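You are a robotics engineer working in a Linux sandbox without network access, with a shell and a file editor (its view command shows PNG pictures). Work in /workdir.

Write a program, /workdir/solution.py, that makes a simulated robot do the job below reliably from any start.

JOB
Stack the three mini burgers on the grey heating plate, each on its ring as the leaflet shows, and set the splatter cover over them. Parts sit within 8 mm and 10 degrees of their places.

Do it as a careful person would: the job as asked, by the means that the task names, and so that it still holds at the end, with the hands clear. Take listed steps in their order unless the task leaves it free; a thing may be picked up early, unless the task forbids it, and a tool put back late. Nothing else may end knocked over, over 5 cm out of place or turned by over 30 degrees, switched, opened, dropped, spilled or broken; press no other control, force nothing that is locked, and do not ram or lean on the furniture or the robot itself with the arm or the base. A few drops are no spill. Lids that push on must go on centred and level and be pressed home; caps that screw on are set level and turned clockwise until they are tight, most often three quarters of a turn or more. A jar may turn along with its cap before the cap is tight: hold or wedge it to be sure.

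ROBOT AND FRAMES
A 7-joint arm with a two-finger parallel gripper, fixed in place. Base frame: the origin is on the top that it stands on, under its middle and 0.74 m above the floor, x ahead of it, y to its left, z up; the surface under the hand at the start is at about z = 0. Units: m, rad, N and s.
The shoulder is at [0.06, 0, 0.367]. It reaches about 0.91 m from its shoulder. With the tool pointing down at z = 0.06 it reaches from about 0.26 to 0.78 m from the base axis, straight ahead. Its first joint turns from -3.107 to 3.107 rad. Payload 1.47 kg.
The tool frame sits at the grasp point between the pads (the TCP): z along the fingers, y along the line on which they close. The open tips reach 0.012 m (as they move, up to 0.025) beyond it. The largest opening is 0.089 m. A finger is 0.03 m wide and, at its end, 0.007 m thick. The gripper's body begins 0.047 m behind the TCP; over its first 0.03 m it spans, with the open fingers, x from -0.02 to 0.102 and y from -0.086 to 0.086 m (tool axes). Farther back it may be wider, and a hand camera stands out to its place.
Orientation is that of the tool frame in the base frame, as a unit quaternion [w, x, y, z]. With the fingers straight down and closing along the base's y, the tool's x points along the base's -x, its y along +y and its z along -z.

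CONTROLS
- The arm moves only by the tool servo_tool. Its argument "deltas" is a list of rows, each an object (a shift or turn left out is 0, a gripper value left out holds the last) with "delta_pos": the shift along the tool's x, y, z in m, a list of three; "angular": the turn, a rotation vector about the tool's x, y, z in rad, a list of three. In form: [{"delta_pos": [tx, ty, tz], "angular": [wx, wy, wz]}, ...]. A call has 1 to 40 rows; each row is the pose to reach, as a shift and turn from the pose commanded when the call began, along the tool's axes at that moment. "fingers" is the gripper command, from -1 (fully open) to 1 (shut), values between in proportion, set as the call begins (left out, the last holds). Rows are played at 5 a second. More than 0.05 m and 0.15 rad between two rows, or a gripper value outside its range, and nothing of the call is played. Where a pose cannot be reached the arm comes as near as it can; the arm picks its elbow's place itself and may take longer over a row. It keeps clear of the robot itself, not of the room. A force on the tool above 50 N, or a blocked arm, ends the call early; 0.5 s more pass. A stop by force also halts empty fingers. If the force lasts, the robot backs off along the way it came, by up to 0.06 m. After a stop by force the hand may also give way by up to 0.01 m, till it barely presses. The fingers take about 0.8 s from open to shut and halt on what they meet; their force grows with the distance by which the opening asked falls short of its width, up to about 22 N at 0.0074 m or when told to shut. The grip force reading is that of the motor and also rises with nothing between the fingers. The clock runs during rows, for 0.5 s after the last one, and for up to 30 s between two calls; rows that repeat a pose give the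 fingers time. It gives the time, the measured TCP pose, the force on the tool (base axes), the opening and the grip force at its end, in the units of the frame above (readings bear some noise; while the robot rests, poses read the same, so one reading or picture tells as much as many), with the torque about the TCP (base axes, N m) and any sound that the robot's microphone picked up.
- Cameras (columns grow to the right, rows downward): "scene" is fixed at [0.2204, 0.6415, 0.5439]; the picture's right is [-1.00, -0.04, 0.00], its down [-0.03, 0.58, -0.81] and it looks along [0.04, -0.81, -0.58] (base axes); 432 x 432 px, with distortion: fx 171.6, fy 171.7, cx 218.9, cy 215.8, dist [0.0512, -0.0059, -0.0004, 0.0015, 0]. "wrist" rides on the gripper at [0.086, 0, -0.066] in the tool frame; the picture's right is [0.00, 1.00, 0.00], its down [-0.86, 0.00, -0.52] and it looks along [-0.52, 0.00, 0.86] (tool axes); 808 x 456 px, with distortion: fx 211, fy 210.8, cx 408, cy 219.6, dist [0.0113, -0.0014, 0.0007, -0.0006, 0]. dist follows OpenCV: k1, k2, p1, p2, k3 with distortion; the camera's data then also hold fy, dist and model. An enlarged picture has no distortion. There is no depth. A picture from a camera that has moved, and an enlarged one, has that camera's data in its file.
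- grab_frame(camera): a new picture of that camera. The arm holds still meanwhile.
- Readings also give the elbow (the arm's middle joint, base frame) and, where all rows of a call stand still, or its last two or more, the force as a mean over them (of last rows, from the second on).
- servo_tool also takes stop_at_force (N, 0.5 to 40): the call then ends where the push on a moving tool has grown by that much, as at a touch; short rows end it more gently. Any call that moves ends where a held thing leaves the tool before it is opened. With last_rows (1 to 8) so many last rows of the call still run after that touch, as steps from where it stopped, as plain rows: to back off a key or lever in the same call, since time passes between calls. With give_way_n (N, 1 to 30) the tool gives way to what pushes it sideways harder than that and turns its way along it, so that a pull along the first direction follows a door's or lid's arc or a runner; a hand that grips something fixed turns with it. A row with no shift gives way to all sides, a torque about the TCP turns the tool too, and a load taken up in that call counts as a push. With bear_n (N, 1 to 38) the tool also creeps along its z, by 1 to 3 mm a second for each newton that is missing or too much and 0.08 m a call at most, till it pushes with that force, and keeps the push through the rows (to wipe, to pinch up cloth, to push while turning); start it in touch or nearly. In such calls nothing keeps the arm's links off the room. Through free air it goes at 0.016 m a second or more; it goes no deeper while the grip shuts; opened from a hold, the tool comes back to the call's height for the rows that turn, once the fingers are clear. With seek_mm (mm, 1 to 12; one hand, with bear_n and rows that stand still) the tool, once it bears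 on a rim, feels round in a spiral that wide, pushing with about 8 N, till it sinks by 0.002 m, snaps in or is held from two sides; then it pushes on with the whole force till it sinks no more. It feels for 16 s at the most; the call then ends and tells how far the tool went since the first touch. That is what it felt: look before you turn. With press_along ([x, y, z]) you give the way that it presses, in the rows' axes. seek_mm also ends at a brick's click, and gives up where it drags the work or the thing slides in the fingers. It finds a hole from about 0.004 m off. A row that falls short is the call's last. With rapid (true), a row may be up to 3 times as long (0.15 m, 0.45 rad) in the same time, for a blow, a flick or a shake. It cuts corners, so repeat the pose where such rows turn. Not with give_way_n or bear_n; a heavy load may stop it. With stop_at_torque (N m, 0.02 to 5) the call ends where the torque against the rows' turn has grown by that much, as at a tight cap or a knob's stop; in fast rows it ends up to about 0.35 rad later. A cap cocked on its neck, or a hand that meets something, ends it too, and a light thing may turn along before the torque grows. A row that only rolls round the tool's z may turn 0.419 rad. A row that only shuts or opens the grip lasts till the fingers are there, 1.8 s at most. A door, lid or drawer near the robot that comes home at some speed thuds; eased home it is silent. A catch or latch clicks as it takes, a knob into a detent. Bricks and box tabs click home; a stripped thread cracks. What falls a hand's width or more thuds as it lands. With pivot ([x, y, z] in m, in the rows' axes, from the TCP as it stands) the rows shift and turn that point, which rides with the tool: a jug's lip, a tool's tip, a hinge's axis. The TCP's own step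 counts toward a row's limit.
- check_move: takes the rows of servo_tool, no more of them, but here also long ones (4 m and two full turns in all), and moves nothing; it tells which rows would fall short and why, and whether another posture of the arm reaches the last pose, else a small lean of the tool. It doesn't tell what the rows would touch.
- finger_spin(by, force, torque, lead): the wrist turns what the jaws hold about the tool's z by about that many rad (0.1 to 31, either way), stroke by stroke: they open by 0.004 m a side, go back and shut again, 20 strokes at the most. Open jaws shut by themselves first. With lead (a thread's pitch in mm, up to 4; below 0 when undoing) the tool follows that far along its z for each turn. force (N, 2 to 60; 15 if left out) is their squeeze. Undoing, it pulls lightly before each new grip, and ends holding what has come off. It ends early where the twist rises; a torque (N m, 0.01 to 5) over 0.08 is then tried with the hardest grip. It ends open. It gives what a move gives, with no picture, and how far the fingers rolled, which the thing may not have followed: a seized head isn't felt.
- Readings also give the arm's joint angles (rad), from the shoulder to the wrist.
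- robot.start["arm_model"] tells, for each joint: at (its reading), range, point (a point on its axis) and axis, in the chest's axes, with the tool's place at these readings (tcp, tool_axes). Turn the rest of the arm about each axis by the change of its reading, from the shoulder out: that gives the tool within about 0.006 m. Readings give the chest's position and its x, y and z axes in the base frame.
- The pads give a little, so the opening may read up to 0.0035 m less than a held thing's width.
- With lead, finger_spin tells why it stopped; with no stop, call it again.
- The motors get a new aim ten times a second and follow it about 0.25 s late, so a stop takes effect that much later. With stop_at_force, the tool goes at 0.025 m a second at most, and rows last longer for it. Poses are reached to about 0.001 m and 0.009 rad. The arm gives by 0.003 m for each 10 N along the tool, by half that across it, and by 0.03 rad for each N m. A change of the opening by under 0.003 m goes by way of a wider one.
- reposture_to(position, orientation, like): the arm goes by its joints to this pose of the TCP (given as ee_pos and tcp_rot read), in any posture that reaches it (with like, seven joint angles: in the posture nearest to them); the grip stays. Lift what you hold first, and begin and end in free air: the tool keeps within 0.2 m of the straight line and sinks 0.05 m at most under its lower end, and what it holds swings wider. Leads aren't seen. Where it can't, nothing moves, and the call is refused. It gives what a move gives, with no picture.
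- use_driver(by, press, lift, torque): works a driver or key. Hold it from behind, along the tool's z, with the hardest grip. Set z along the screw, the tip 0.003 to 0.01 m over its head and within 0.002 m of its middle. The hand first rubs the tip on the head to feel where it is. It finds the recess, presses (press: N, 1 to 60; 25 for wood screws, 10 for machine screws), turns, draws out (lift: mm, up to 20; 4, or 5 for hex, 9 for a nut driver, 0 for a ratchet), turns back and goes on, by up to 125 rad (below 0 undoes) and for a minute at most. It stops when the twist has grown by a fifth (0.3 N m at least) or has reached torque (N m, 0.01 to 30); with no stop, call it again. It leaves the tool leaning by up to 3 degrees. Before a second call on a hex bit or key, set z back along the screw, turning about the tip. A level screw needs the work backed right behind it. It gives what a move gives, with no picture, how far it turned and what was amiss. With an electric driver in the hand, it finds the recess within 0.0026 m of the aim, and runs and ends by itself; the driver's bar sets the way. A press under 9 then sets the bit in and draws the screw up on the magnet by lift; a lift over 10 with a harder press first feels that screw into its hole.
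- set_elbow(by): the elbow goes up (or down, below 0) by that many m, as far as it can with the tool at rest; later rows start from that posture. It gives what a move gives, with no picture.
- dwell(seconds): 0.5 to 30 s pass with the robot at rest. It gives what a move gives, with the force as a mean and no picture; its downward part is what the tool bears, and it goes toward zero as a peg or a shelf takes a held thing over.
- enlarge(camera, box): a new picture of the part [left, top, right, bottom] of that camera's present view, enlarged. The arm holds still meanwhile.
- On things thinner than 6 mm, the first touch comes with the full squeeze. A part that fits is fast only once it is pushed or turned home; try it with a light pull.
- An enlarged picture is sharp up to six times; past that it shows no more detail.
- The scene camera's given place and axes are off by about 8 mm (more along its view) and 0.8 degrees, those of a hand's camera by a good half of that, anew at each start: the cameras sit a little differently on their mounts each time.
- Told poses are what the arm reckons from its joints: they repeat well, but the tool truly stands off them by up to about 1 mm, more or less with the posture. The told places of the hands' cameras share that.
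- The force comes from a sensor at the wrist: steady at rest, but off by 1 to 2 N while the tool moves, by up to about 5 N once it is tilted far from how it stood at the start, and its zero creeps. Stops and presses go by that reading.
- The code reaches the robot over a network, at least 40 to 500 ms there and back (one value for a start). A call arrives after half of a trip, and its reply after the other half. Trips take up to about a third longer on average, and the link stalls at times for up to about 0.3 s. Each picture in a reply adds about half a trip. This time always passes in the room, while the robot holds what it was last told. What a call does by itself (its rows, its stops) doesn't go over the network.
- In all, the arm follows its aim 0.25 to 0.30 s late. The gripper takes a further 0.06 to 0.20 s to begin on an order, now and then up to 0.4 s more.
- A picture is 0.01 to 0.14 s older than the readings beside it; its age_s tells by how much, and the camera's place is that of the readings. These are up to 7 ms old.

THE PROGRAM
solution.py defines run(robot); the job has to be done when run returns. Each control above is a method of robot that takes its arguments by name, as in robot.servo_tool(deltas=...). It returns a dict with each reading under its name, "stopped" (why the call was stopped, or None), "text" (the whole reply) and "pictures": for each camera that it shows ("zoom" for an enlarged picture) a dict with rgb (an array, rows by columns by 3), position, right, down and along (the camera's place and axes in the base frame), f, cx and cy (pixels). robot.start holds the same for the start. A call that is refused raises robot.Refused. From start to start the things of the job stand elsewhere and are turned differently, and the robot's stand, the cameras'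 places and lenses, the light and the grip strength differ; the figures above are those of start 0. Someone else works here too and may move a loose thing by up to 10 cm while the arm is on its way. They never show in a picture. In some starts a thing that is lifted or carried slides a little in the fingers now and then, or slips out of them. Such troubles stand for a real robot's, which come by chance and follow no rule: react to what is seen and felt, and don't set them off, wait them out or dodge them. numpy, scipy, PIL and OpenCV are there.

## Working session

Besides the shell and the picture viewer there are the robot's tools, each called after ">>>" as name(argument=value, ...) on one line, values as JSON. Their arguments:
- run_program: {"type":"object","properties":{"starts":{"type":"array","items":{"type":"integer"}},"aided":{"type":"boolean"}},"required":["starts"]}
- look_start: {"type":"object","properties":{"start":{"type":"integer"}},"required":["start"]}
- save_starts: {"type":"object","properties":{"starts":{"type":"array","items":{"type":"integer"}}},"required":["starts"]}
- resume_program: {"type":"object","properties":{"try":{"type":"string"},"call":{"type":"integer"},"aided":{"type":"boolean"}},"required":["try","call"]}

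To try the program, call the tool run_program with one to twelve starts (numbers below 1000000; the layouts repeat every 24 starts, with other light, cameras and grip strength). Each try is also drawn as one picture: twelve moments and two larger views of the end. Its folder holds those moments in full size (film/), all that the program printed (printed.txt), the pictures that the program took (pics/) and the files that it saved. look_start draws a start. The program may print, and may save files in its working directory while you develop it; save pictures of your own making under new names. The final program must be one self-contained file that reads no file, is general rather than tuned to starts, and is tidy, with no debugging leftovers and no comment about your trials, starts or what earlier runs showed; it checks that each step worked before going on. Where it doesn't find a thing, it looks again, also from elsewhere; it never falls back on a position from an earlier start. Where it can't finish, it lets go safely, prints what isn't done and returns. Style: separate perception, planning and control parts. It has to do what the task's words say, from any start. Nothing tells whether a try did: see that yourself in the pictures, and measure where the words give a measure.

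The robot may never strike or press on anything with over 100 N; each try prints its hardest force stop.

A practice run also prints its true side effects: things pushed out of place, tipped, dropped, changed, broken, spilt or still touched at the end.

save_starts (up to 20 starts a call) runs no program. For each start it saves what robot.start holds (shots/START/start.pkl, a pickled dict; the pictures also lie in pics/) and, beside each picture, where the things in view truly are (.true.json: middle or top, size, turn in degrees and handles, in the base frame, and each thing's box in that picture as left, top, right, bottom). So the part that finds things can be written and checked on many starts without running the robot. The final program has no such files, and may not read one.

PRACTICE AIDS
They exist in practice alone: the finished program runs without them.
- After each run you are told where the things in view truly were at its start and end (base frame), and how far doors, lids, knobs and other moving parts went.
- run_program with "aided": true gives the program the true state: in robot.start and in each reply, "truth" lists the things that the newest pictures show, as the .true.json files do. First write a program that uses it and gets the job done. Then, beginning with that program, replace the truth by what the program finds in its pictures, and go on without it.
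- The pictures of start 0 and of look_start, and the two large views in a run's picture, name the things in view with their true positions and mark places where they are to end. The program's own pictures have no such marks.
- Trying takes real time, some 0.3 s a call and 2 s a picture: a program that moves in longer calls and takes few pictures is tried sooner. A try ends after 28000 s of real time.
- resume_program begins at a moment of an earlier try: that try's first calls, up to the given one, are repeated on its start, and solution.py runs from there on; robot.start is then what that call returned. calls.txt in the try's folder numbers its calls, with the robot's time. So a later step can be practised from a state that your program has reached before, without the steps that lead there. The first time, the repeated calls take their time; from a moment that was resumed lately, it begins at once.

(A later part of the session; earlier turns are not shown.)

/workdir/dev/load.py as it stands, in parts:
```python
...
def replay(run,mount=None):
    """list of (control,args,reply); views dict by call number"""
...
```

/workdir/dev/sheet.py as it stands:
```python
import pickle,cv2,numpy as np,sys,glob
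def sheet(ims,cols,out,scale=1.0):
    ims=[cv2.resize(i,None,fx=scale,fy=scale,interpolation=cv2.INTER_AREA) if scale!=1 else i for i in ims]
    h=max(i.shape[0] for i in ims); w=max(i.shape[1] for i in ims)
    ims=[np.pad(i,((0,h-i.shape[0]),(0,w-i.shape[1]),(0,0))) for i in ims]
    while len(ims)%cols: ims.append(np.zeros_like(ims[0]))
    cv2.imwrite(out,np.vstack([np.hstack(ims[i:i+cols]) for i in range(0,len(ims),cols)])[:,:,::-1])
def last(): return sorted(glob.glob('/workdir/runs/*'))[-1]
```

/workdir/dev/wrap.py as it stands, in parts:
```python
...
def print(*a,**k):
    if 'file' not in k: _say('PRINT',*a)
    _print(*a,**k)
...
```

```bash
cd /workdir && cat src/i_steps.py
```

```text
# =============================================================================
# The job's steps
# =============================================================================

SURVEY_BEARINGS = np.array([-1.4, -0.7, 0.0, 0.7, 1.4])
SEATING_OFFSETS = ((0, 0, 0, 0), (0, 0.0025, 0, 0), (0, -0.0025, 0, 0), (0.0025, 0, 0, 0),
                   (-0.0025, 0, 0, 0), (0, 0, 0, 0.018), (0, 0, 0, -0.018))
MOST_MOVES, MOST_TROUBLES_IN_A_ROW = 60, 7


class Job:
    """Surveys the table, builds the burgers layer by layer and covers them."""

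    def __init__(self, robot):
        self.arm, self.scene = Arm(robot), Scene()
        self.planner = Planner(Kinematics(robot.start), self.scene)
        self.load = None
        self.settings = Counter()       # how often a part was set on each (ring, layer)
        self.doubted = None             # the last place that seemed to have moved
        self.covered = False

    # ---- Moving about ----

    def go(self, goal):
        """Brings the hand to a pose through free air."""
        arm, planner = self.arm, self.planner
        for attempt in range(5):
            posture = planner.kinematics.solve(goal, arm.joints)
            near = difference(arm.tool, goal)[0] < 0.16 and posture is not None \
                and is_like(posture, arm.joints)
            if near and attempt != 1 and planner.line_is_clear(arm.tool, goal, arm.opening, self.load):
                arrived = arm.slide(goal)
            else:
                route = next(planner.routes(arm.joints, goal, arm.opening, self.load), None)
                if route is None:
                    break
                arrived = self.travel(route)
            self.check_load()
            if arrived:
                return
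        planner.shunned.append(goal)
        raise Trouble("the hand does not get where it should")

    def travel(self, route):
        """Moves the joints straight from posture to posture. Tells whether the hand got there.

        Where the arm refuses that, or has strayed into a posture from which it is not safe,
        the tool slides along the way that was planned.
        """
        arm, planner, chain = self.arm, self.planner, self.planner.kinematics.chain
        postures = [arm.joints]
        for goal in route:
            stages = int(abs(goal[0] - postures[-1][0])) + 1
            postures += list(np.linspace(postures[-1], goal, stages + 1)[1:])
        for start, goal in zip(postures, postures[1:]):
            tool = chain(goal)[0]
            least = planner.least_room(arm.tool, tool, arm.opening, self.load)
            if not (planner.sweep_is_clear(arm.joints, goal, arm.opening, self.load, least)
                    and arm.swing(tool, goal)):
                way = np.linspace(start, goal, int(np.abs(goal - start).max() / 0.3) + 2)[1:]
                if not all(arm.slide(chain(joints)[0]) for joints in way):
                    return False
            self.check_load()
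            if not arm.is_at(tool, 0.008):
                return False
        return True

    def look_from(self, poses):
        """Views from those of the poses that the hand can get to."""
        views = []
        for pose in poses:
            if self.planner.room(pose, self.arm.opening, self.load) < 0.02 \
                    or self.planner.strain(pose) == np.inf:
                continue
            try:
                self.go(pose)
            except Trouble as trouble:
                print(f"A viewpoint is left out: {trouble}.")
                continue
            views.append(self.arm.look())
        return views

    def look_round(self, radius, z, lean, twist=0.0):
        """Views from a row of bearings, beginning at the nearer end."""
        bearings = SURVEY_BEARINGS[::-1] if bearing_of(self.arm.tool) > 0 else SURVEY_BEARINGS
        return self.look_from(hand_out(bearing, radius, z, lean) @ level_pose(0, 0, 0, twist)
                              for bearing in bearings)

    def look_at_plate(self, count=4):
        """Views of the plate from different sides and heights."""
        poses = []
        for along, z, twist, lean in ((0.0, 0.23, 0.0, 0.3), (0.06, 0.17, 1.6, 0.0),
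                                      (0.0, 0.16, 0.0, 0.0), (-0.06, 0.17, -1.6, 0.0))[:count]:
            spot = self.scene.plate.pose @ make_pose((along, 0, 0))
            radius = max(np.linalg.norm(spot[:2, 3] - SHOULDER), 0.26 + 0.25 * lean)
            poses.append(hand_out(bearing_of(spot), radius, z, lean) @ level_pose(0, 0, 0, twist))
        return self.look_from(poses)

    # ---- Finding things ----

    def survey(self):
        """Finds all things anew. The first time, it also calibrates the camera."""
        arm, scene = self.arm, self.scene
        first = not arm.camera.calibrated
        arm.set_fingers(WIDEST_OPENING)
        if first:
            self.go(hand_out(bearing_of(arm.tool), 0.44, 0.39, 0.45))
        views = self.look_round(0.44, 0.39, 0.45)
        if len(views) < 2:
            raise Trouble("the table cannot be surveyed")
        if first:
            arm.camera.balance(views)
            scene.plate = Thing(PLATE, sight_plate(scene, views))
            read_furniture(scene, views)
            read_cover(scene, views)
        views += self.measure_plate(views, calibrate=first)
        arm.camera.calibrated = True
        read_furniture(scene, views)
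        read_cover(scene, views)
        complete = read_parts(scene, views)
        while self.drop_disturbed(views):
            complete = read_parts(scene, views)
        for radius, z, lean, twist in ((0.28, 0.24, 0.0, 1.5), (0.58, 0.36, 0.5, 0.0)):
            if not complete:
                views += self.look_round(radius, z, lean, twist)
                complete = read_parts(scene, views)

    def measure_plate(self, wide_views, calibrate=False):
        """Measures the plate's pose, given views from afar. Returns the close views it took."""
        scene = self.scene
        if not calibrate:
            rough = sight_plate(scene, wide_views)
            turn = wrap(yaw_of(rough) - yaw_of(scene.plate.pose), np.pi)
            scene.move_plate(level_pose(*rough[:3, 3], yaw_of(scene.plate.pose) + turn))
        views = self.look_at_plate()
        if len(views) < 2:
            raise Trouble("the plate cannot be seen from near")
        fit = fit_plate(views + wide_views, scene.plate.pose, calibrate)
        if fit.support < FOUND:
            raise Trouble("the plate's outline does not fit")
        scene.move_plate(read_dots(views, fit.pose) if calibrate else fit.pose)
        return views

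    def drop_disturbed(self, views):
        """Takes the top parts that are no longer in their places off the burgers' lists."""
        scene, disturbed = self.scene, False
        if scene.plate.heights(scene.cover.pose[None, :3, 3])[0]:
            return False
        for stack in filter(None, scene.stacks):
            top = Thing(stack[-1].kind, stack[-1].pose)
            if any(ground_distance(top.pose, part.pose) < 0.055 for part in scene.loose):
                continue
            nearest = best_views(scene, views, top, 2)
            if refit(scene, top, nearest, but=stack[-1]):
                moved = ground_distance(top.pose, stack[-1].pose) > 0.005
            else:
                moved = all(is_gone(scene, top, view) for view in nearest)
            if moved:
                stack.pop()
                disturbed = True
        return disturbed

    def check_place(self, view, goal):
        """Raises a Trouble if a view shows that the plate or the burger under a goal has moved.

        A place that a survey has confirmed since it was doubted is not doubted again.
        """
        confirmed = self.doubted is not None and difference(self.doubted, goal)[0] < 0.002
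        if not confirmed and has_moved(self.scene, goal, view, self.load):
            self.doubted = goal
            raise Trouble("the plate or a burger is not where it was")

    def find(self, thing, views):
        """Corrects a part's or the cover's pose from close views. Tells whether it is there."""
        if thing.kind is not COVER:
            return refit(self.scene, thing, views)
        pose = locate_cover(self.scene, views, thing.pose)
        if pose is not None:
            thing.pose = pose
        return pose is not None

    # ---- Handling a thing ----

    def plan_grip(self, thing, goal, near=None):
        grip = self.planner.grip(thing, goal, near)
        if grip is None:
            raise Trouble(f"there is no way to grip the {thing.kind.name}")
        return grip

    def approach(self, thing, goal):
        """Brings the open hand just above a thing, looking twice on the way. Returns the grip."""
        arm, opening = self.arm, thing.kind.width + SPARE_OPENING
        for _ in range(3):
            grip = self.plan_grip(thing, goal)
            self.go(self.planner.viewpoint(grip, arm.opening))
            far = arm.look()
            follow_parts(self.scene, far)
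            if not self.find(thing, [far]):
                break
            if ground_distance(thing.pose, arm.tool) > 0.13:
                continue
            grip = self.plan_grip(thing, goal, grip)
            arm.set_fingers(opening)
            self.go(backed(grip, ABOVE))
            close, before = arm.look(), thing.pose
            if not self.find(thing, [close]):
                self.planner.shunned.append(grip)
                follow_parts(self.scene, close)
            elif ground_distance(thing.pose, before) < 0.006 and self.find(thing, [far, close]):
                return self.plan_grip(thing, goal, grip)
        raise Trouble(f"the {thing.kind.name} is not where it was")

    def pick(self, thing, grip):
        """Grips a thing, lifts it and checks that it came along."""
        arm, kind = self.arm, thing.kind
        self.go(backed(grip, ABOVE))
        short = arm.feel_to(grip)
        if short > 0.004:
            self.planner.shunned.append(grip)
            arm.slide(backed(grip, HOVER))
            raise Trouble(f"a finger met something at the {kind.name}")
        if short:
            arm.slide(backed(arm.tool, 0.002))
        arm.squeeze(kind.width - kind.squeeze)
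        in_hand = inverse(arm.tool) @ thing.pose
        in_hand[1, 3] = 0.0
        self.load = Load(thing, in_hand)
        try:
            self.check_load()
            self.carry(backed(grip, HOVER))
        except Lost:
            self.planner.shunned.append(grip)
            raise

    def check_load(self):
        """Raises a Trouble if the fingers have lost their load."""
        if self.load is not None and not self.arm.holds():
            name = self.load.thing.kind.name
            self.let_go()
            raise Lost(f"the {name} is not in the hand")

    def carry(self, goal):
        """Takes the load a short, straight way."""
        for _ in range(3):
            arrived = self.arm.slide(goal)
            self.check_load()
            if arrived:
                return
        raise Trouble("the hand does not get where it should")

    def look_at_load(self):
        """Looks how the load sits in the hand, and returns the view."""
        self.check_load()
        view = self.arm.look()
        self.load.pose = locate_held(view, self.load.thing.kind, self.load.pose)
        return view

    def let_go(self):
        """Opens the hand and notes its load as lying under it."""
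        arm, thing = self.arm, self.load.thing
        pose = arm.tool @ self.load.pose
        arm.set_fingers(thing.kind.width + SPARE_OPENING)
        foot = COVER.outline[COVER.outline[:, 2] == 0] if thing.kind is COVER else np.zeros((1, 3))
        height = np.median(self.scene.ground(transform(pose, foot), but=thing))
        thing.pose, self.load = level_pose(*pose[:2, 3], height, yaw_of(pose)), None

    def plan_set_down(self, goal, near=None):
        tool = self.planner.set_down(self.load, goal, near)[1]
        if tool is None:
            raise Trouble(f"there is no way to set the {self.load.thing.kind.name} down")
        return tool

    def put(self, goal):
        """Carries the load to a goal, sets it down gently and returns a view from above."""
        arm, thing = self.arm, self.load.thing
        tool = self.plan_set_down(goal)
        height = COVER_HOVER if thing.kind is COVER else HOVER
        self.go(raised(tool, height))
        view = self.look_at_load()
        self.check_place(view, goal)
        tool = self.plan_set_down(goal, tool)
        if thing.kind is COVER:
            self.carry(raised(tool, height))
        self.lower(tool)
        self.let_go()
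        arm.slide(raised(arm.tool, HOVER))
        return arm.look()

    def lower(self, tool):
        """Lowers the load till it rests. A cover that meets the plate's rim is tried a little aside."""
        cover = self.load.thing.kind is COVER
        place = tool @ self.load.pose
        tries = [(offset, 0.004) for offset in SEATING_OFFSETS if cover] + [((0, 0, 0, 0), 0.012)]
        for offset, allowed in tries:
            aim = place @ level_pose(*offset) @ inverse(self.load.pose)
            self.carry(raised(aim, 0.018))
            if self.feel_down(raised(aim, 0.0003)) < allowed:
                return
            self.carry(raised(aim, 0.018))
        self.planner.shunned.append(tool)
        self.carry(raised(tool, COVER_HOVER if cover else HOVER))
        raise Trouble(f"the {self.load.thing.kind.name} met something on its way down")

    def feel_down(self, goal):
        """Feels the load's way to a goal. Tells how far it stayed short."""
        for _ in range(4):
            short = self.arm.feel_to(goal)
            if short < 0.001 or not self.arm.load_stirred():
                break
            self.check_load()
        return short

    def transfer(self, thing, goal):
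        """Moves a thing to a goal and looks where it came to lie."""
        grip = self.approach(thing, goal)
        if self.adopt(thing):
            self.arm.slide(backed(self.arm.tool, 0.02))
            return
        self.pick(thing, grip)
        view = self.put(goal)
        if not self.find(thing, [view]):
            raise Lost(f"the {thing.kind.name} is not where it was set down")
        self.adopt(thing)

    # ---- The burgers and the cover ----

    def open_rings(self):
        """The rings that still lack their part of the leaflet's present step."""
        stacks = self.scene.stacks
        layer = min(map(len, stacks))
        return [ring for ring, stack in enumerate(stacks) if len(stack) == layer < len(RECIPES[ring])]

    def adopt(self, thing):
        """Counts a thing as done if it sits well in a place that waits for it."""
        scene = self.scene
        if thing.kind is COVER:
            seat = raised(scene.plate.pose, PLATE_FLOOR)
            self.covered = sits_at(thing, seat, 0.004, np.pi)
            return self.covered
        for ring in self.open_rings():
            stack = scene.stacks[ring]
            tolerance = min(0.003 + 0.001 * self.settings[ring, len(stack)], 0.0065)
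            if RECIPES[ring][len(stack)] is thing.kind \
                    and sits_at(thing, scene.next_place(ring), tolerance, np.pi / 2):
                scene.loose.remove(thing)
                stack.append(thing)
                return True
        return False

    def next_move(self):
        """The next part to move and its goal. What lies astray on the plate goes first."""
        scene, planner = self.scene, self.planner
        strays = [part for part in scene.loose if scene.lies_on_plate(part)]
        moves = [(part, ring) for ring in self.open_rings() for part in strays or scene.loose
                 if part.kind is RECIPES[ring][len(scene.stacks[ring])]
                 and all(other is part or ground_distance(other.pose, scene.next_place(ring)) > 0.062
                         for other in strays)]
        moves.sort(key=lambda move: ground_distance(move[0].pose, scene.next_place(move[1])))
        for part, ring in moves:
            if planner.grip(part, scene.next_place(ring)) is not None:
                self.settings[ring, len(scene.stacks[ring])] += 1
                return part, scene.next_place(ring)
        wanted = [part for part, _ in moves]
        in_the_way = [other for part in wanted for other in scene.loose
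                      if ground_distance(part.pose, other.pose) < 0.14 and other not in wanted]
        for part in strays + wanted + in_the_way:
            for place in planner.parking_places(part):
                if planner.grip(part, place) is not None:
                    return part, place
        raise Trouble("no part for the next step can be found or gripped")

    def step(self):
        """Does the next move of the job."""
        if self.open_rings():
            self.transfer(*self.next_move())
        elif self.drop_disturbed(self.look_at_plate(1)):
            raise Trouble("a burger has been disturbed")
        else:
            self.transfer(self.scene.cover, raised(self.scene.plate.pose, PLATE_FLOOR))

    def unload(self):
        """Sets down whatever the hand still holds, where it does no harm."""
        if self.load is None:
            return
        thing = self.load.thing
        for place in [thing.pose] + self.planner.parking_places(thing):
            try:
                if self.load is not None:
                    self.put(place)
            except Trouble as trouble:
                print(f"Setting down failed: {trouble}.")
        if self.load is not None:
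            self.arm.feel_to(raised(self.arm.tool, -0.1))
            self.let_go()

    def withdraw(self):
        """Takes the empty hand well above the table."""
        try:
            self.go(hand_out(bearing_of(self.arm.tool), 0.4, 0.32, 0.2))
        except Trouble:
            self.arm.slide(raised(self.arm.tool, 0.1))

    def work(self):
        """Works till the cover is on, surveying the table anew after a trouble."""
        surveyed, troubles = False, 0
        for _ in range(MOST_MOVES):
            try:
                if not surveyed:
                    self.survey()
                    surveyed = True
                self.step()
                troubles = 0
            except Trouble as trouble:
                print(f"Trouble: {trouble}.")
                troubles += 1
                surveyed = surveyed and isinstance(trouble, Lost)
                self.unload()
            if self.covered or troubles == MOST_TROUBLES_IN_A_ROW:
                break
        self.withdraw()

    def report(self):
        if self.covered:
            print("Done: the three burgers are stacked and covered.")
            return
        for ring, (recipe, stack) in enumerate(zip(RECIPES, self.scene.stacks), 1):
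            if len(stack) < len(recipe):
                print(f"Not done: burger {ring} lacks", ", ".join(k.name for k in recipe[len(stack):]))
        print("Not done: the cover is not in its place.")


def sits_at(thing, place, tolerance, period):
    """Whether a thing lies level at a place, and turned to it if it is not round."""
    turn = wrap(yaw_of(thing.pose) - yaw_of(place), period)
    return (ground_distance(thing.pose, place) < tolerance and tilt_of(thing.pose) < 0.08
            and abs(thing.pose[2, 3] - place[2, 3]) < 0.003
            and (abs(turn) < 0.09 or not (thing.kind.square or thing.kind is COVER)))


def run(robot):
    job = Job(robot)
    job.work()
    job.report()
```

```bash
cd /workdir && cat dev/calls.py dev/load.py dev/wrap.py dev/simplan.py; ls runs | tail -30; ls dev
```

```text
exec(open('/workdir/dev/load.py').read())
run,lo,hi=sys.argv[1],int(sys.argv[2]),int(sys.argv[3])
L=pickle.load(open(glob.glob('/workdir/runs/%s/replay.pkl'%run)[0],'rb'))
for i,(n,k,r) in list(enumerate(L))[lo:hi+1]:
    if not isinstance(r,dict): print(i,n,'REFUSED',r[:70],np.round(k.get('position',[]),3),np.round(k.get('like',[]),2)); continue
    if 'width' not in r: print(i,n); continue
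    print(i,n[:6],len(k.get('deltas',[])) or '','ask %.1f'%((1-k['fingers'])*44.5) if 'fingers' in k else '','t %.0f'%r['time_s'],np.round(r['ee_pos'],3),'q',np.round(r['joint angles'],2),'w %.1f/%.1f'%(r['width']*1e3,r['grip_force']),('want %s like %s'%(np.round(k['position'],3),np.round(k['like'],2))) if 'like' in k and (np.abs(np.array(k['like'])-r['joint angles']).max()>.15 or np.abs(np.array(k['position'])-r['ee_pos']).max()>.003) else '',(r['stopped'] or '')[:60])
"""exec all of src/*.py into one namespace; helpers for logs"""
import sys,glob,pickle,json,os,time
sys.path.insert(0,'/workdir/dev')
for _f in sorted(glob.glob('/workdir/src/*.py')): exec(compile(open(_f).read(),_f,'exec'))
from sheet import sheet
np.set_printoptions(precision=4,suppress=True,linewidth=170)
def qpose(p,q):
    T=np.eye(4); T[:3,:3]=Rotation.from_quat([q[1],q[2],q[3],q[0]]).as_matrix(); T[:3,3]=p; return T
NAMES={'mini bun base':BASE,'mini bun top':TOP,'mini patty':PATTY,'chicken fillet':CHICKEN,'onion ring':ONION,'tomato slice':TOMATO,'cheddar square':CHEDDAR,'heating plate':PLATE,'splatter cover':COVER,'bun board':BUN_BOARD,'fillings board':FILLING_BOARD,'leaflet':LEAFLET}
def true_thing(t):
    k=NAMES.get(t['name'])
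    if k is None: return None
    c=t['centre']; z=c[2]-k.height/2 if k in PARTS else (0 if c[2]-t['size'][2]/2<0.002 else c[2]-t['size'][2]/2)
    if k in PARTS and t['tilt']==0:
        for s in (0,.006,.01,.018): 
            if abs(z-s)<.0008: z=s
    T=level_pose(c[0],c[1],z,np.radians(t['yaw']))
    if k is LEAFLET: T=T@make_pose((0,-0.096,0))
    th=Thing(k,T); th.tilt=t['tilt']; th.centre=np.array(c); return th
def old_log(d):
    for p,m,ref in pickle.load(open('/workdir/dev/ds.pkl','rb')):
        if d in p:
            L=pickle.load(open('/workdir/'+p,'rb')); cam=Camera(); cam.mount=make_pose(m[:3],m[3:]); V=[]
            for q in L:
                v=View(cam,q,qpose(q['ee'],q['rot']),q['width']); v.tag=q['tag']; v.truth=[x for x in map(true_thing,q['truth'] or []) if x]; V.append(v)
            cam.balance([v for v in V if v.tag=='survey']); return V
OLD=['009_start0/','009_start7/','009_start10/','009_start20/','009_start22/','006_start0/','008_start0/']
def u8(v,gain=1.0): return np.clip(v.rgb*gain,0,255).astype(np.uint8)
def crop(v,centre,half=0.045,size=260,draw=(),dots=(),gain=1.2):
    c,d=v.project(np.array([centre])); c=c[0]; h=half*v.focus[0]/d[0]; s=size/2/h
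    im=cv2.warpAffine(u8(v,gain),np.array([[s,0,size/2-s*c[0]],[0,s,size/2-s*c[1]]]),(size,size),flags=cv2.INTER_CUBIC)
    for P,col in draw:
        uv=((v.project(P)[0]-c)*s+size/2); cv2.polylines(im,[cv2.convexHull(np.clip(uv*8,-1e6,1e6).astype(np.int32))],True,col,1,cv2.LINE_AA,3)
    for uv,col in dots:
        for p in (uv-c)*s+size/2: cv2.circle(im,(int(p[0]),int(p[1])),1,col,-1)
    return im
import re
def replay(run,mount=None):
    """list of (control,args,reply); views dict by call number"""
    d=sorted(glob.glob('/workdir/runs/%s*'%run))[0] if not run.startswith('/') else run
    L=pickle.load(open(d+'/replay.pkl','rb')); cam=Camera()
    if mount is None:
        m=re.search(r'mount \[(.*?)\] \[(.*?)\]',open(d+'/dev.txt').read())
        if m: cam.mount=make_pose([float(x) for x in m[1].split()],[float(x) for x in m[2].split()])
    else: cam.mount=mount
    class Lazy(dict):
        def __missing__(s,i):
            rep=L[i][2]; p=dict(rep['pictures']['wrist']); p['rgb']=cv2.imdecode(p['rgb'],1)
            st=next(L[j][2] for j in range(i,-1,-1) if isinstance(L[j][2],dict) and 'ee_pos' in L[j][2])
            v=View(cam,p,qpose(st['ee_pos'],st['tcp_rot']),st['width']); v.n=i; v.state=st
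            v.truth=[x for x in map(true_thing,rep.get('truth') or []) if x]; s[i]=v; return v
    V=Lazy(); V.ids=[i for i,(n,k,r) in enumerate(L) if n=='grab_frame']; V.cam=cam
    cam.balance([V[i] for i in V.ids[:5]]); cam.calibrated=True
    return L,V


# ---- dev logging ----
import pickle as _pk, time as _tm, traceback as _tb
_LOG=[]; _STATE={'t':0,'truth':None}
_NM={'mini bun base':BASE,'mini bun top':TOP,'mini patty':PATTY,'chicken fillet':CHICKEN,'onion ring':ONION,'tomato slice':TOMATO,'cheddar square':CHEDDAR,'heating plate':PLATE,'splatter cover':COVER}
_f=open('dev.txt','w')
def _say(*a): print('%6.1f'%_STATE['t'],*a,file=_f,flush=True)
_print=print
def print(*a,**k):
    if 'file' not in k: _say('PRINT',*a)
    _print(*a,**k)
class _Proxy:
    def __init__(s,r): s.r=r; s.start=r.start; s.Refused=r.Refused; _LOG.append(('start',{},_strip(r.start)))
    def __getattr__(s,n):
        def f(**k):
            try: rep=getattr(s.r,n)(**k)
            except s.r.Refused as e: _LOG.append((n,k,str(e))); _say('REFUSED',n,e); raise
            _LOG.append((n,k,_strip(rep))); _STATE['t']=rep.get('time_s',_STATE['t']); _STATE['n']=len(_LOG)-1
            if rep.get('truth'): _STATE['truth']=rep['truth']
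            if rep.get('stopped') or rep.get('sound'): _say('#%d STOP'%(len(_LOG)-1),n,rep.get('stopped'),rep.get('sound'),rep.get('wrist_force'))
            return rep
        return f
def _strip(rep):
    d=dict(rep); d['pictures']={k:dict(p,rgb=cv2.imencode('.png',np.asarray(p['rgb']),[16,1])[1]) for k,p in (rep.get('pictures') or {}).items()}; return d
def _err(kind,pose):
    T=[t for t in _STATE['truth'] or [] if _NM.get(t['name']) is kind]
    c=transform(pose,(0,0,kind.height/2)); s='at %s tilt %.0f'%(c.round(4),np.degrees(tilt_of(pose)))
    if T:
        t=min(T,key=lambda t:np.linalg.norm(c-t['centre'])); s+=' ERR %s true tilt %s'%(((c-t['centre'])*1000).round(1),t['tilt'])
        if kind.square or kind in (COVER,PLATE): s+=' yawerr %.1f'%np.degrees(wrap(yaw_of(pose)-np.radians(t['yaw']),np.pi/2))
    return s
_fo=fit_outline
def fit_outline(*a,**k):
    f=_fo(*a,**k); _STATE.setdefault('fits',[]).append(f); return f
def _sup(pose):
    F=_STATE.pop('fits',[]); m=[f for f in F if pose is not None and np.allclose(f.pose,pose,atol=1e-6)]
    return ('sup %.2f sight %.2f'%(m[-1].support,m[-1].sight)) if m else 'sups %s'%[round(f.support,2) for f in F[-5:]]
def _hook(name,after):
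    o=getattr(Job,name)
    def g(self,*a,**k):
        _STATE.pop('fits',None)
        try: r=o(self,*a,**k)
        except Trouble: _say('#%s'%_STATE.get('n'),name,'raised',_sup(None)); raise
        after(self,r,*a,**k); return r
    setattr(Job,name,g)
_hook('find',lambda s,r,t,v: _say('#%d find'%_STATE['n'],t.kind.name,len(v),r,_err(t.kind,t.pose),_sup(t.pose if r else None)))
_hook('look_at_load',lambda s,r: _say('#%d held'%_STATE['n'],(s.load.pose[:3,3]*1000).round(1),'w',s.arm.opening,'g',s.arm.reading['grip_force'],_err(s.load.thing.kind,s.arm.tool@s.load.pose),_sup(s.arm.tool@s.load.pose)))
_hook('next_move',lambda s,r: _say('MOVE',r[0].kind.name,r[0].pose[:3,3].round(3),'->',r[1][:3,3].round(4)))
_hook('approach',lambda s,r,t,g: _say('grip twist %.2f lean %.2f'%(twist_of(r),np.arcsin((inverse(t.pose)@r)[2,0])),'in hand',((inverse(r)@t.pose)[:3,3]*1000).round(1)))
_og=Arm.squeeze
def _g(s,o):
    _og(s,o); _say('squeeze %.4f'%o,s.opening,s.reading['grip_force'])
Arm.squeeze=_g
_of=Arm.feel_to
def _ft(s,g):
    r=_of(s,g)
    if r: _say('short %.4f'%r)
    return r
Arm.feel_to=_ft
_hook('let_go',lambda s,r: _say('let go twist %.2f'%twist_of(s.arm.tool),s.arm.joints.round(2),s.arm.reading['wrist_force']))
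_hook('adopt',lambda s,r,t: r and _say('adopted',t.kind.name))
_hm=has_moved
def has_moved(scene,goal,view,load):
    _STATE.pop('fits',None); r=_hm(scene,goal,view,load); F=_STATE.pop('fits',[])
    if F:
        b=min([scene.plate]+[s[-1] for s in scene.stacks if s],key=lambda t:difference(t.pose,F[-1].pose)[0])
        _say('place',r,b.kind.name,((F[-1].pose-b.pose)[:2,3]*1000).round(1),'turn %.3f sup %.2f sight %.2f'%(difference(F[-1].pose,b.pose)[1],F[-1].support,F[-1].sight))
    return r
_hook('survey',lambda s,r: _say('SURVEY',len(s.scene.loose),'plate',_err(PLATE,s.scene.plate.pose),'mount',s.arm.camera.mount[:3,3].round(4),turn_of(s.arm.camera.mount).round(4)))
def _dump(s,r):
    _STATE['ns']=_STATE.get('ns',0)+1
    _pk.dump([(t.kind.name,t.pose) for t in s.scene.things()]+[('table',s.scene.table)],open('scene%d.pkl'%_STATE['ns'],'wb'))
_hook('survey',_dump)
_run=run
def run(robot):
    try: _run(_Proxy(robot))
    except Exception: _say(_tb.format_exc()); raise
    finally: _say('cpu',_tm.process_time()); _pk.dump(_LOG,open('replay.pkl','wb'))
"""offline run of the job's planning with perfect perception. usage: simplan.py run-globs"""
exec(open('/workdir/dev/load.py').read())
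KN={k.name:k for k in NAMES.values()}; KN['stand']=STAND
def load_scene(d,n=1):
    sc=Scene()
    for name,pose in pickle.load(open(d+'/scene%d.pkl'%n,'rb')):
        if name=='table': sc.table=pose; continue
        t=Thing(KN[name],pose)
        if t.kind in PARTS: sc.loose.append(t)
        elif t.kind is PLATE: sc.plate=t
        elif t.kind is COVER: sc.cover=t
        elif t.kind is LEAFLET: sc.leaflet=t
        elif t.kind is not STAND: sc.boards.append(t)
    return sc
class FakeArm:
    def __init__(s,K): s.K=K; s.tool=hand_out(0,.44,.39,.45); s.joints=K.solve(s.tool); s.opening=.089; s.reading={'stopped':None}; s.log=[]
    def slide(s,g):
        q=s.K.solve(g,s.joints); s.tool=g
        if q is not None and not is_like(q,s.joints): s.log.append('X!')
        if q is None: s.log.append('X')
        else: s.joints=q; s.log.append('s')
        return True
    def feel_to(s,g): s.slide(g); return 0.0
    def swing(s,t,q): s.tool,s.joints=t,q; s.log.append('W'); return True
    def set_fingers(s,o,settle=0): s.opening=o+.002*settle
    def grip(s,k): s.opening=k.width
    def holds(s): return True
    def look(s): return None
follow_parts=lambda *a: None; locate_held=lambda v,k,p: p
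class Sim(Job):
    def find(s,t,v): return True
    def check_place(s,v,g): pass
    def drop_disturbed(s,v): return False
    def survey(s): raise SystemExit
    def approach(s,t,g):
        r=Job.approach(s,t,g); s.info='%-14s %s tilt %2.0f grip tw %5.2f ln %5.2f'%(t.kind.name,t.pose[:2,3].round(2),np.degrees(tilt_of(t.pose)),twist_of(r),np.arcsin((inverse(t.pose)@r)[2,0])); return r
    def let_go(s):
        s.info+=' | put tw %5.2f q %s'%(twist_of(s.arm.tool),s.arm.joints.round(1)); Job.let_go(s)
def simulate(d,verbose):
    class R: start=pickle.load(open('/workdir/shots/0/start.pkl','rb'))
    j=Sim(R); j.scene=j.planner.scene=load_scene(d); j.arm=FakeArm(j.planner.kinematics); t00=time.time(); n=0; mx=0
    while not j.covered and n<30:
        t0=time.time(); j.arm.log=[]; n+=1; j.info=''
        try: j.step()
        except Trouble as e: print(os.path.basename(d),'move',n,'TROUBLE',e,j.info); return j
        if verbose: print(n,j.info,''.join(j.arm.log),'%.1fs'%(time.time()-t0))
        elif 'X' in j.arm.log: print('   unreachable',n,j.info,''.join(j.arm.log))
    print(os.path.basename(d),'moves',n,'covered',j.covered,'cpu %.0f'%(time.time()-t00)); return j
if sys.argv[0].endswith('simplan.py'):
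    for a in sys.argv[1:]:
        for d in sorted(glob.glob('/workdir/runs/%s*'%a)):
            if os.path.exists(d+'/scene1.pkl'): simulate(d,'-v' in sys.argv)
020_start73
020_start75
020_start76
020_start77
020_start79
020_start85
021_start100
021_start101
021_start102
021_start104
021_start105
021_start49
021_start50
021_start59
021_start85
021_start97
021_start98
021_start99
022_start109
022_start110
022_start111
022_start112
022_start113
022_start114
022_start118
022_start49
022_start50
022_start56
022_start59
022_start60
a.png
b.png
build.py
calls.py
col.py
diag.py
ds.pkl
ed.py
exp_profile.py
exp_soft.py
fitstat.py
geo.py
geo2.py
gripstat.py
kin.py
label.py
lib0.py
load.py
m0.png
m1.png
m2.png
mont.py
mount0.npy
plot.py
refused.py
sheet.py
simplan.py
softstat.py
survey_only.py
tab.py
tones
tplot.py
train.py
truth.py
wrap.py
```

```bash
cd /workdir && cat src/f_scene.py
```

```text
# =============================================================================
# Perception: the scene
# =============================================================================

ROUGH = (0.01, 0.01, 0.006, 0.12, 0.12, 0.3)        # spreads of a part's pose, as for FLAT
LEANING = (0.004, 0.004, 0.0007, 0.035, 0.035, 0.1)
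ANYWHERE = (0.01, 0.01, 0.02, 0.3, 0.3, 0.3)
IN_HAND = (0.003, 0.0007, 0.0015, 0.03, 0.08, 0.03)
AT_KNOB = (0.001, 0.001, 0.0005, 0.002, 0.002, 0.1)  # spreads of the cover's pose
HANGING = (0.002, 0.002, 0.003, 0.03, 0.015, 0.1)
FOUND = 0.45                                        # the least support of a fit that counts


class Scene:
    """What is known of the things on the table."""

    def __init__(self):
        self.stand = Thing(STAND, np.eye(4))
        self.plate = self.cover = self.leaflet = self.table = None
        self.boards, self.loose = [], []
        self.stacks = [[] for _ in RECIPES]

    def things(self, but=None):
        known = [self.stand, self.plate, self.cover, self.leaflet, *self.boards, *self.loose,
                 *(part for stack in self.stacks for part in stack)]
        return [thing for thing in known if thing is not None and thing is not but]

    def screens(self):
        """The corners of the tall things that hide others."""
        return [transform(thing.pose, thing.kind.outline)
                for thing in (self.stand, self.leaflet) if thing is not None]

    def clearance(self, points, but=None, radii=0.0):
        """How near these points, or balls round them, come to the table or to a thing."""
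        least = np.min(points[:, 2] - radii)
        for thing in self.things(but):
            near = np.linalg.norm(points[:, :2] - thing.pose[:2, 3], axis=1) - radii
            if near.min() < thing.kind.extent + min(least, 0.03):
                least = min(least, np.min(thing.distance(points) - radii))
        return float(least)

    def ground(self, points, but=None):
        """The height of whatever lies under these points."""
        return np.max([thing.heights(points) for thing in self.things(but)
                       if thing not in (self.stand, self.leaflet)], axis=0)

    def next_place(self, ring):
        """The pose for the next part on a ring."""
        height = PLATE_FLOOR + sum(part.kind.height for part in self.stacks[ring])
        return self.plate.pose @ make_pose((RING_PLACES[ring], 0, height))

    def lies_on_plate(self, part):
        foot = transform(part.pose, circle(part.kind.width / 2 + 0.004))
        return bool(self.plate.heights(foot).any())

    def move_plate(self, pose):
        """Takes note of a new pose of the plate, with the burgers on it."""
        change = pose @ inverse(self.plate.pose)
        for thing in [self.plate] + [part for stack in self.stacks for part in stack]:
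            thing.pose = change @ thing.pose


def open_table(scene, chart):
    """The cells of the table that are not under the robot's stand."""
    return chart.table() & (scene.stand.distance(CELLS) > 0)


def sight_plate(scene, views):
    """The plate's rough pose."""
    chart = Chart(views, PLATE_FLOOR, scene.screens())
    pose = find_slab(chart, PLATE, open_table(scene, chart))
    if pose is None:
        raise Trouble("the heating plate is not in sight")
    return pose


def read_furniture(scene, views):
    """Finds the table, the boards, the leaflet and the cover."""
    scene.leaflet = None
    chart = Chart(views, 0.006, scene.screens())
    scene.table, scene.boards = open_table(scene, chart), []
    for kind in (BUN_BOARD, FILLING_BOARD):
        pose = find_slab(chart, kind, scene.table)
        if pose is None:
            raise Trouble(f"the {kind.name} is not in sight")
        if kind is FILLING_BOARD:
            pose = turn_to_rail(chart, pose, scene)
        pose = fit_outline(views, kind, pose, FLAT, 0.012, scene.screens()).pose
        scene.boards.append(Thing(kind, level_pose(*pose[:2, 3], 0, yaw_of(pose))))
    bare = scene.table & np.all([thing.distance(CELLS) > 0.01
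                                 for thing in [scene.plate] + scene.boards], axis=0)
    pose = find_leaflet(Chart(views, 0.0, scene.screens()), bare)
    if pose is None:
        raise Trouble("the leaflet is not in sight")
    scene.leaflet = Thing(LEAFLET, fit_outline(views, PAGE, pose, FLAT, 0.012, scene.screens()).pose)


def turn_to_rail(chart, pose, scene):
    """The filling board's pose, turned by quarters till its rail lies under the cheddar."""
    cheese = CELLS[(chart.share(CHEDDAR.colour) > 0.5) & scene.table]

    def on_rail(pose):
        local = transform(inverse(pose), cheese)[:, :2] - (0, RAIL_PLACE)
        return (plan_distance(local, 0.26, CHEDDAR.width) < 0).sum()

    return max((pose @ level_pose(0, 0, 0, quarter * np.pi / 2) for quarter in range(4)), key=on_rail)


def read_cover(scene, views):
    pose = find_cover(views, scene.table, scene.screens())
    if pose is None:
        raise Trouble("the splatter cover is not in sight")
    scene.cover = Thing(COVER, pose)


def sight_parts(scene, views, z=0.018):
    """The parts that these views show, but for those in the burgers, best first."""
    parts = []
    for score, kind, pose in find_parts(Chart(views, z, scene.screens()), scene.table):
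        stacked = any(stack[-1].kind is kind and ground_distance(stack[-1].pose, pose) < 0.045
                      for stack in scene.stacks if stack)
        if score > 0.3 and not stacked:
            parts.append(Thing(kind, shifted(pose, (0, 0, z - kind.height * 0.7))))
    return parts


def read_parts(scene, views):
    """Lists the loose parts. Tells whether all that the burgers still need are among them."""
    wanted = Counter(kind for recipe, stack in zip(RECIPES, scene.stacks)
                     for kind in recipe[len(stack):])
    scene.loose = []
    for z in (0.018, 0.045, 0.075):
        for part in sight_parts(scene, views, z) if +wanted else ():
            known = any(ground_distance(part.pose, other.pose) < 0.03 for other in scene.loose)
            if wanted[part.kind] > 0 and not known and refit(scene, part, best_views(scene, views, part)):
                wanted[part.kind] -= 1
                scene.loose.append(part)
    return not +wanted


def follow_parts(scene, view):
    """Takes note of loose parts that a view shows at a new place."""
    for seen in sight_parts(scene, [view]):
        alike = sorted((part for part in scene.loose if part.kind is seen.kind),
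                       key=lambda part: ground_distance(part.pose, seen.pose))
        if not alike or ground_distance(seen.pose, view.tool) > 0.25 \
                or ground_distance(alike[0].pose, seen.pose) < 0.008:
            continue
        if not refit(scene, seen, [view], but=alike[0], least=0.65):
            continue
        for part in alike:
            distance = ground_distance(part.pose, seen.pose)
            if distance < 0.02 or distance < 0.2 and is_gone(scene, part, view):
                part.pose = seen.pose
                break


def is_gone(scene, part, view):
    """Whether a view shows a part's place without the part's colours."""
    points = transform(part.pose, circle(0.019, part.kind.height * 0.8))
    pixels = view.project(points)[0][None]
    shown = view.shows(pixels, screens=scene.screens())
    shares = colour_shares(view.tones_of(view.colours_at(pixels)))
    return shown.mean() > 0.3 and share_of(shares, part.kind.colour)[shown].mean() < 0.3


def has_moved(scene, goal, view, load):
    """Whether a view past a load shows that the burger or the plate under a goal has moved."""
    if not scene.plate.heights(goal[None, :3, 3])[0]:
        return False
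    below, limit, screens = scene.plate, 0.012, scene.screens()
    if load.thing.kind is not COVER:
        screens.append(transform(view.tool @ load.pose, body_points(load.thing.kind)))
        for stack in filter(None, scene.stacks):
            if ground_distance(stack[-1].pose, goal) < 0.02:
                below, limit = stack[-1], 0.004
    fit = fit_outline([view], below.kind, below.pose, FLAT, 0.008, screens)
    shift, turn = difference(fit.pose, below.pose)
    return fit.sight > 0.3 and (fit.support < 0.3 or shift > limit or turn > 10 * limit + 0.05)


def best_views(scene, views, thing, count=3):
    """The views that show a thing whole and from nearest above."""
    def quality(view):
        rim = view.project(transform(thing.pose, circle(0.03, 0.01)))[0]
        ray = view.pose[:3, 3] - thing.pose[:3, 3]
        return view.shows(rim[None], screens=scene.screens()).mean() ** 4 * ray[2] / (ray @ ray)

    return sorted(views, key=quality, reverse=True)[:count]


def rest_poses(scene, part, pose, but):
    """The ways in which a part near this pose can rest on what lies under it."""
    radius = part.kind.width / 2
    foot = np.vstack([circle(radius), circle(radius * 0.7, count=32), circle(radius * 0.3, count=12)])
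    steps = np.linspace(-0.5, 0.5, 41)
    slopes = lattice(steps, steps, [0])
    shifts = np.vstack([np.zeros(3), circle(0.003, count=6), circle(0.006, count=8)])
    middle = transform(pose, (0, 0, part.kind.height / 2))
    rests = []
    for heights in scene.ground(middle + shifts[:, None] + foot, but):
        levels = (heights - slopes @ foot.T).max(1)
        best = (levels + 0.002 * np.linalg.norm(slopes, axis=1)).argmin()
        if all(abs(levels[best] - z) > 0.002 or np.linalg.norm(slopes[best] - slope) > 0.08
               for z, slope in rests):
            rests.append((levels[best], slopes[best]))
    poses = []
    for z, slope in rests:
        tilt = make_pose(turn=np.cross(slope, (0, 0, 1)))
        foot_middle = middle - tilt[:3, 2] * part.kind.height / 2
        poses.append(shifted(tilt @ level_pose(0, 0, 0, yaw_of(pose)), (*foot_middle[:2], z)))
    return poses


def refit(scene, part, views, but=None, least=FOUND):
    """Corrects the pose of a part that lies within about a centimetre of it. Tells if it is there."""
    def fit(guess, spread, reach):
        return fit_outline(views, part.kind, guess, spread, reach, scene.screens())

    turns = np.radians((0, 30, 60) if part.kind.square else (0,))
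    rough = min((fit(part.pose @ level_pose(0, 0, 0, turn), ROUGH, 0.012) for turn in turns),
                key=lambda each: each.cost)
    best = min((fit(pose, LEANING if tilt_of(pose) > 0.01 else FLAT, 0.005)
                for pose in rest_poses(scene, part, rough.pose, but or part)),
               key=lambda each: each.cost)
    if len(views) > 1 and best.support < 0.7:
        free = fit(rough.pose, ANYWHERE, 0.008)
        if free.support > max(0.7, best.support + 0.2):
            best = free
    if best.support < least or best.sight < 0.2:
        return False
    part.pose = best.pose
    return True


def fit_turned(views, kind, guess, spread, screens=()):
    """The best fit of a thing that may be turned some degrees from a guess."""
    return min((fit_outline(views, kind, guess @ level_pose(0, 0, 0, turn), spread, 0.008, screens)
                for turn in ((0,) if kind.round else (0, -0.07, 0.07))), key=lambda fit: fit.cost)


def locate_held(view, kind, in_hand):
    """The pose of a held thing in the tool frame, corrected if the view shows it well."""
    # The spreads are meant along the tool's axes, so a part's frame is turned to match them.
    if kind is not COVER:
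        turn = yaw_of(inverse(in_hand))
        in_hand = in_hand @ level_pose(0, 0, 0, turn - wrap(turn, np.pi / 2) * kind.square)
    fit = fit_turned([view], kind, view.tool @ in_hand, HANGING if kind is COVER else IN_HAND)
    return inverse(view.tool) @ fit.pose if fit.support > FOUND else in_hand


def locate_cover(scene, views, guess):
    """The standing cover's pose, or None: its knob tells where it is, its outline how it is turned."""
    knob = fit_outline(views, KNOB, guess @ TO_KNOB, FLAT, 0.008, scene.screens())
    if knob.support < FOUND:
        return None
    fit = fit_turned(views, COVER, knob.pose @ inverse(TO_KNOB), AT_KNOB, scene.screens())
    return fit.pose if fit.support > 0.3 else None
```

```bash
cd /workdir && for s in 110 112 113; do echo == $s; grep -n "REFUSED\|PRINT\|MOVE" runs/022_start$s/dev.txt | cut -c1-220 | awk 'NR<=26'; done
```

```text
== 110
2:  35.9 MOVE bun base [ 0.267 -0.073  0.006] -> [ 0.2627 -0.0523  0.006 ]
13:  73.7 MOVE patty [ 0.298 -0.231  0.011] -> [ 0.132 -0.352  0.   ]
22:  98.2 MOVE bun base [0.159 0.186 0.01 ] -> [0.2657 0.0336 0.006 ]
33: 132.6 MOVE bun base [ 0.382  0.413 -0.   ] -> [ 0.2598 -0.1383  0.006 ]
44: 167.8 MOVE chicken fillet [ 0.122 -0.255 -0.   ] -> [ 0.2598 -0.1383  0.022 ]
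55: 194.5 MOVE patty [ 0.132 -0.354  0.   ] -> [ 0.2627 -0.0523  0.022 ]
61: 213.6 REFUSED reposture_to it found no way there; nothing moved
67: 233.7 MOVE patty [ 0.29  -0.382  0.01 ] -> [0.2657 0.0336 0.022 ]
73: 264.2 REFUSED reposture_to it found no way there; nothing moved
74: 277.9 REFUSED reposture_to it found no way there; nothing moved
80: 286.9 MOVE cheddar square [ 0.414 -0.281  0.018] -> [ 0.2627 -0.0523  0.034 ]
86: 308.7 REFUSED reposture_to it found no way there; nothing moved
87: 321.7 REFUSED reposture_to it found no way there; nothing moved
93: 331.6 MOVE onion ring [ 0.601 -0.341 -0.   ] -> [ 0.2598 -0.1383  0.037 ]
104: 361.2 MOVE cheddar square [ 0.415 -0.369  0.018] -> [0.2657 0.0336 0.034 ]
110: 383.3 REFUSED reposture_to it found no way there; nothing moved
111: 397.3 REFUSED reposture_to it found no way there; nothing moved
119: 407.1 MOVE cheddar square [ 0.414 -0.458  0.018] -> [ 0.2598 -0.1383  0.049 ]
130: 436.0 MOVE tomato slice [ 0.129 -0.478 -0.   ] -> [0.2657 0.0336 0.038 ]
138: 466.5 PRINT Trouble: the tomato slice is not in the hand.
139: 466.5 MOVE patty [ 0.457 -0.55   0.   ] -> [ 0.2627 -0.0523  0.038 ]
145: 489.1 REFUSED reposture_to it found no way there; nothing moved
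146: 505.1 REFUSED reposture_to it found no way there; nothing moved
152: 514.2 MOVE tomato slice [ 0.126 -0.489  0.   ] -> [0.2657 0.0336 0.038 ]
158: 544.5 REFUSED reposture_to it found no way there; nothing moved
159: 552.8 REFUSED reposture_to it found no way there; nothing moved
== 112
2:  33.8 MOVE bun base [0.227 0.093 0.006] -> [0.2426 0.0609 0.006 ]
13:  69.2 MOVE patty [ 0.237 -0.039  0.006] -> [ 0.1   -0.256  0.   ]
19: 102.0 REFUSED reposture_to it found no way there; nothing moved
23: 130.2 MOVE bun base [0.17  0.496 0.009] -> [0.2477 0.1467 0.006 ]
34: 164.6 MOVE bun base [ 0.27   0.56  -0.001] -> [ 0.2375 -0.025   0.006 ]
40: 183.5 REFUSED reposture_to it found no way there; nothing moved
46: 214.2 MOVE chicken fillet [ 0.204 -0.258  0.01 ] -> [ 0.2375 -0.025   0.022 ]
52: 233.9 REFUSED reposture_to it found no way there; nothing moved
57: 251.9 MOVE chicken fillet [ 0.242 -0.025  0.022] -> [ 0.2375 -0.025   0.022 ]
63: 279.0 MOVE patty [ 0.099 -0.258  0.   ] -> [0.2426 0.0609 0.022 ]
69: 300.2 REFUSED reposture_to it found no way there; nothing moved
70: 306.2 REFUSED reposture_to it found no way there; nothing moved
71: 312.0 PRINT Trouble: the hand does not get where it should.
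72: 312.0 PRINT Setting down failed: the hand does not get where it should.
73: 312.0 PRINT Setting down failed: the hand does not get where it should.
74: 312.0 PRINT Setting down failed: the hand does not get where it should.
75: 312.0 PRINT Setting down failed: the hand does not get where it should.
76: 312.0 PRINT Setting down failed: the hand does not get where it should.
77: 312.0 PRINT Setting down failed: the hand does not get where it should.
82: 354.1 MOVE patty [ 0.264 -0.04   0.027] -> [0.2421 0.0609 0.022 ]
88: 389.2 REFUSED reposture_to it found no way there; nothing moved
96: 410.5 MOVE patty [ 0.11  -0.405  0.   ] -> [0.2475 0.1467 0.022 ]
107: 446.3 MOVE cheddar square [ 0.414 -0.183  0.018] -> [0.2421 0.0609 0.034 ]
113: 471.9 REFUSED reposture_to it found no way there; nothing moved
114: 488.7 REFUSED reposture_to it found no way there; nothing moved
120: 497.6 MOVE onion ring [ 0.507 -0.258  0.   ] -> [ 0.2366 -0.0249  0.037 ]
== 113
2:  36.3 MOVE bun base [0.259 0.015 0.01 ] -> [ 0.2852 -0.1214  0.006 ]
13:  76.7 MOVE bun base [ 0.163 -0.014  0.009] -> [ 0.2945 -0.2069  0.006 ]
19: 101.6 REFUSED reposture_to it found no way there; nothing moved
25: 123.8 MOVE bun base [ 0.297  0.305 -0.   ] -> [ 0.3038 -0.2924  0.006 ]
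27: 123.8 PRINT Trouble: the hand does not get where it should.
28: 125.9 PRINT A viewpoint is left out: the hand does not get where it should.
29: 125.9 PRINT A viewpoint is left out: the hand does not get where it should.
30: 125.9 PRINT A viewpoint is left out: the hand does not get where it should.
31: 125.9 PRINT A viewpoint is left out: the hand does not get where it should.
32: 125.9 PRINT A viewpoint is left out: the hand does not get where it should.
35: 125.9 PRINT Trouble: the table cannot be surveyed.
36: 128.4 PRINT A viewpoint is left out: the hand does not get where it should.
37: 128.4 PRINT A viewpoint is left out: the hand does not get where it should.
38: 128.4 PRINT A viewpoint is left out: the hand does not get where it should.
39: 128.4 PRINT A viewpoint is left out: the hand does not get where it should.
40: 128.4 PRINT A viewpoint is left out: the hand does not get where it should.
43: 128.4 PRINT Trouble: the table cannot be surveyed.
44: 130.9 PRINT A viewpoint is left out: the hand does not get where it should.
45: 130.9 PRINT A viewpoint is left out: the hand does not get where it should.
46: 130.9 PRINT A viewpoint is left out: the hand does not get where it should.
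47: 130.9 PRINT A viewpoint is left out: the hand does not get where it should.
48: 130.9 PRINT A viewpoint is left out: the hand does not get where it should.
51: 130.9 PRINT Trouble: the table cannot be surveyed.
52: 133.4 PRINT A viewpoint is left out: the hand does not get where it should.
53: 133.4 PRINT A viewpoint is left out: the hand does not get where it should.
54: 133.4 PRINT A viewpoint is left out: the hand does not get where it should.
```

```bash
cd /workdir && grep -h "REFUSED" runs/02*/dev.txt runs/01[6-9]*/dev.txt | cut -c8- | sed 's/[0-9.-]\+/N/g' | sort | uniq -c | sort -rn | head; python - <<'E'
import pickle
L=pickle.load(open('/workdir/runs/022_start110/replay.pkl','rb'))
print(L[0][2]['arm_model'])
for i,(n,k,r) in enumerate(L):
    if n=='reposture_to' and isinstance(r,dict): print(r['text']); break
E
```

```text
    123 REFUSED reposture_to it found no way there; nothing moved
{'at': [-0.90042, -0.43145, 0.2515, 2.71242, 0.13858, 0.85434, 2.37766], 'range': [[-3.05433, 3.05433], [-2.02458, 2.05949], [-3.05433, 3.05433], [-0.05236, 3.15905], [-3.05433, 3.05433], [-1.65806, 3.10669], [-3.05433, 3.05433]], 'point': [[0.06, 0.0, 0.0], [0.06, 0.0, 0.0], [-0.0161, 0.096, 0.2662], [0.0228, 0.0679, 0.2874], [0.2533, -0.1374, 0.1201], [0.2533, -0.1374, 0.1201], [0.3082, -0.1899, 0.0231]], 'axis': [[0.0, 0.0, 1.0], [0.7835, 0.6213, 0.0], [-0.2599, 0.3277, 0.9083], [0.6185, 0.7789, -0.1041], [0.5449, -0.5205, -0.6574], [0.6907, 0.7231, 0.0], [-0.0006, 0.0005, -1.0]], 'slides': [False, False, False, False, False, False, False], 'tcp': [0.3081, -0.1898, -0.1267], 'tool_axes': [[-1.0, -0.0015, 0.0006], [-0.0015, 1.0, 0.0005], [-0.0006, 0.0005, -1.0]]}
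time_s: 4.5
ee_pos: [0.4097, -0.2676, 0.3899]
tcp_rot: [0.073, 0.923, -0.312, 0.214]
wrist_force: [0.7, -0.5, 0.5]
torque: [0.07, 0.12, 0.0]
width: 0.0888
grip_force: 0.1
joint angles: [-0.641, -0.447, -0.012, 2.457, -0.01, 0.675, 0.007]
elbow: [-0.004, 0.047, 0.6541]
chest position: [-0.0, 0.0, 0.3669]
chest axes: [[1.0, 0.0, 0.0], [0.0, 1.0, 0.0], [0.0, 0.0, 1.0]]
```

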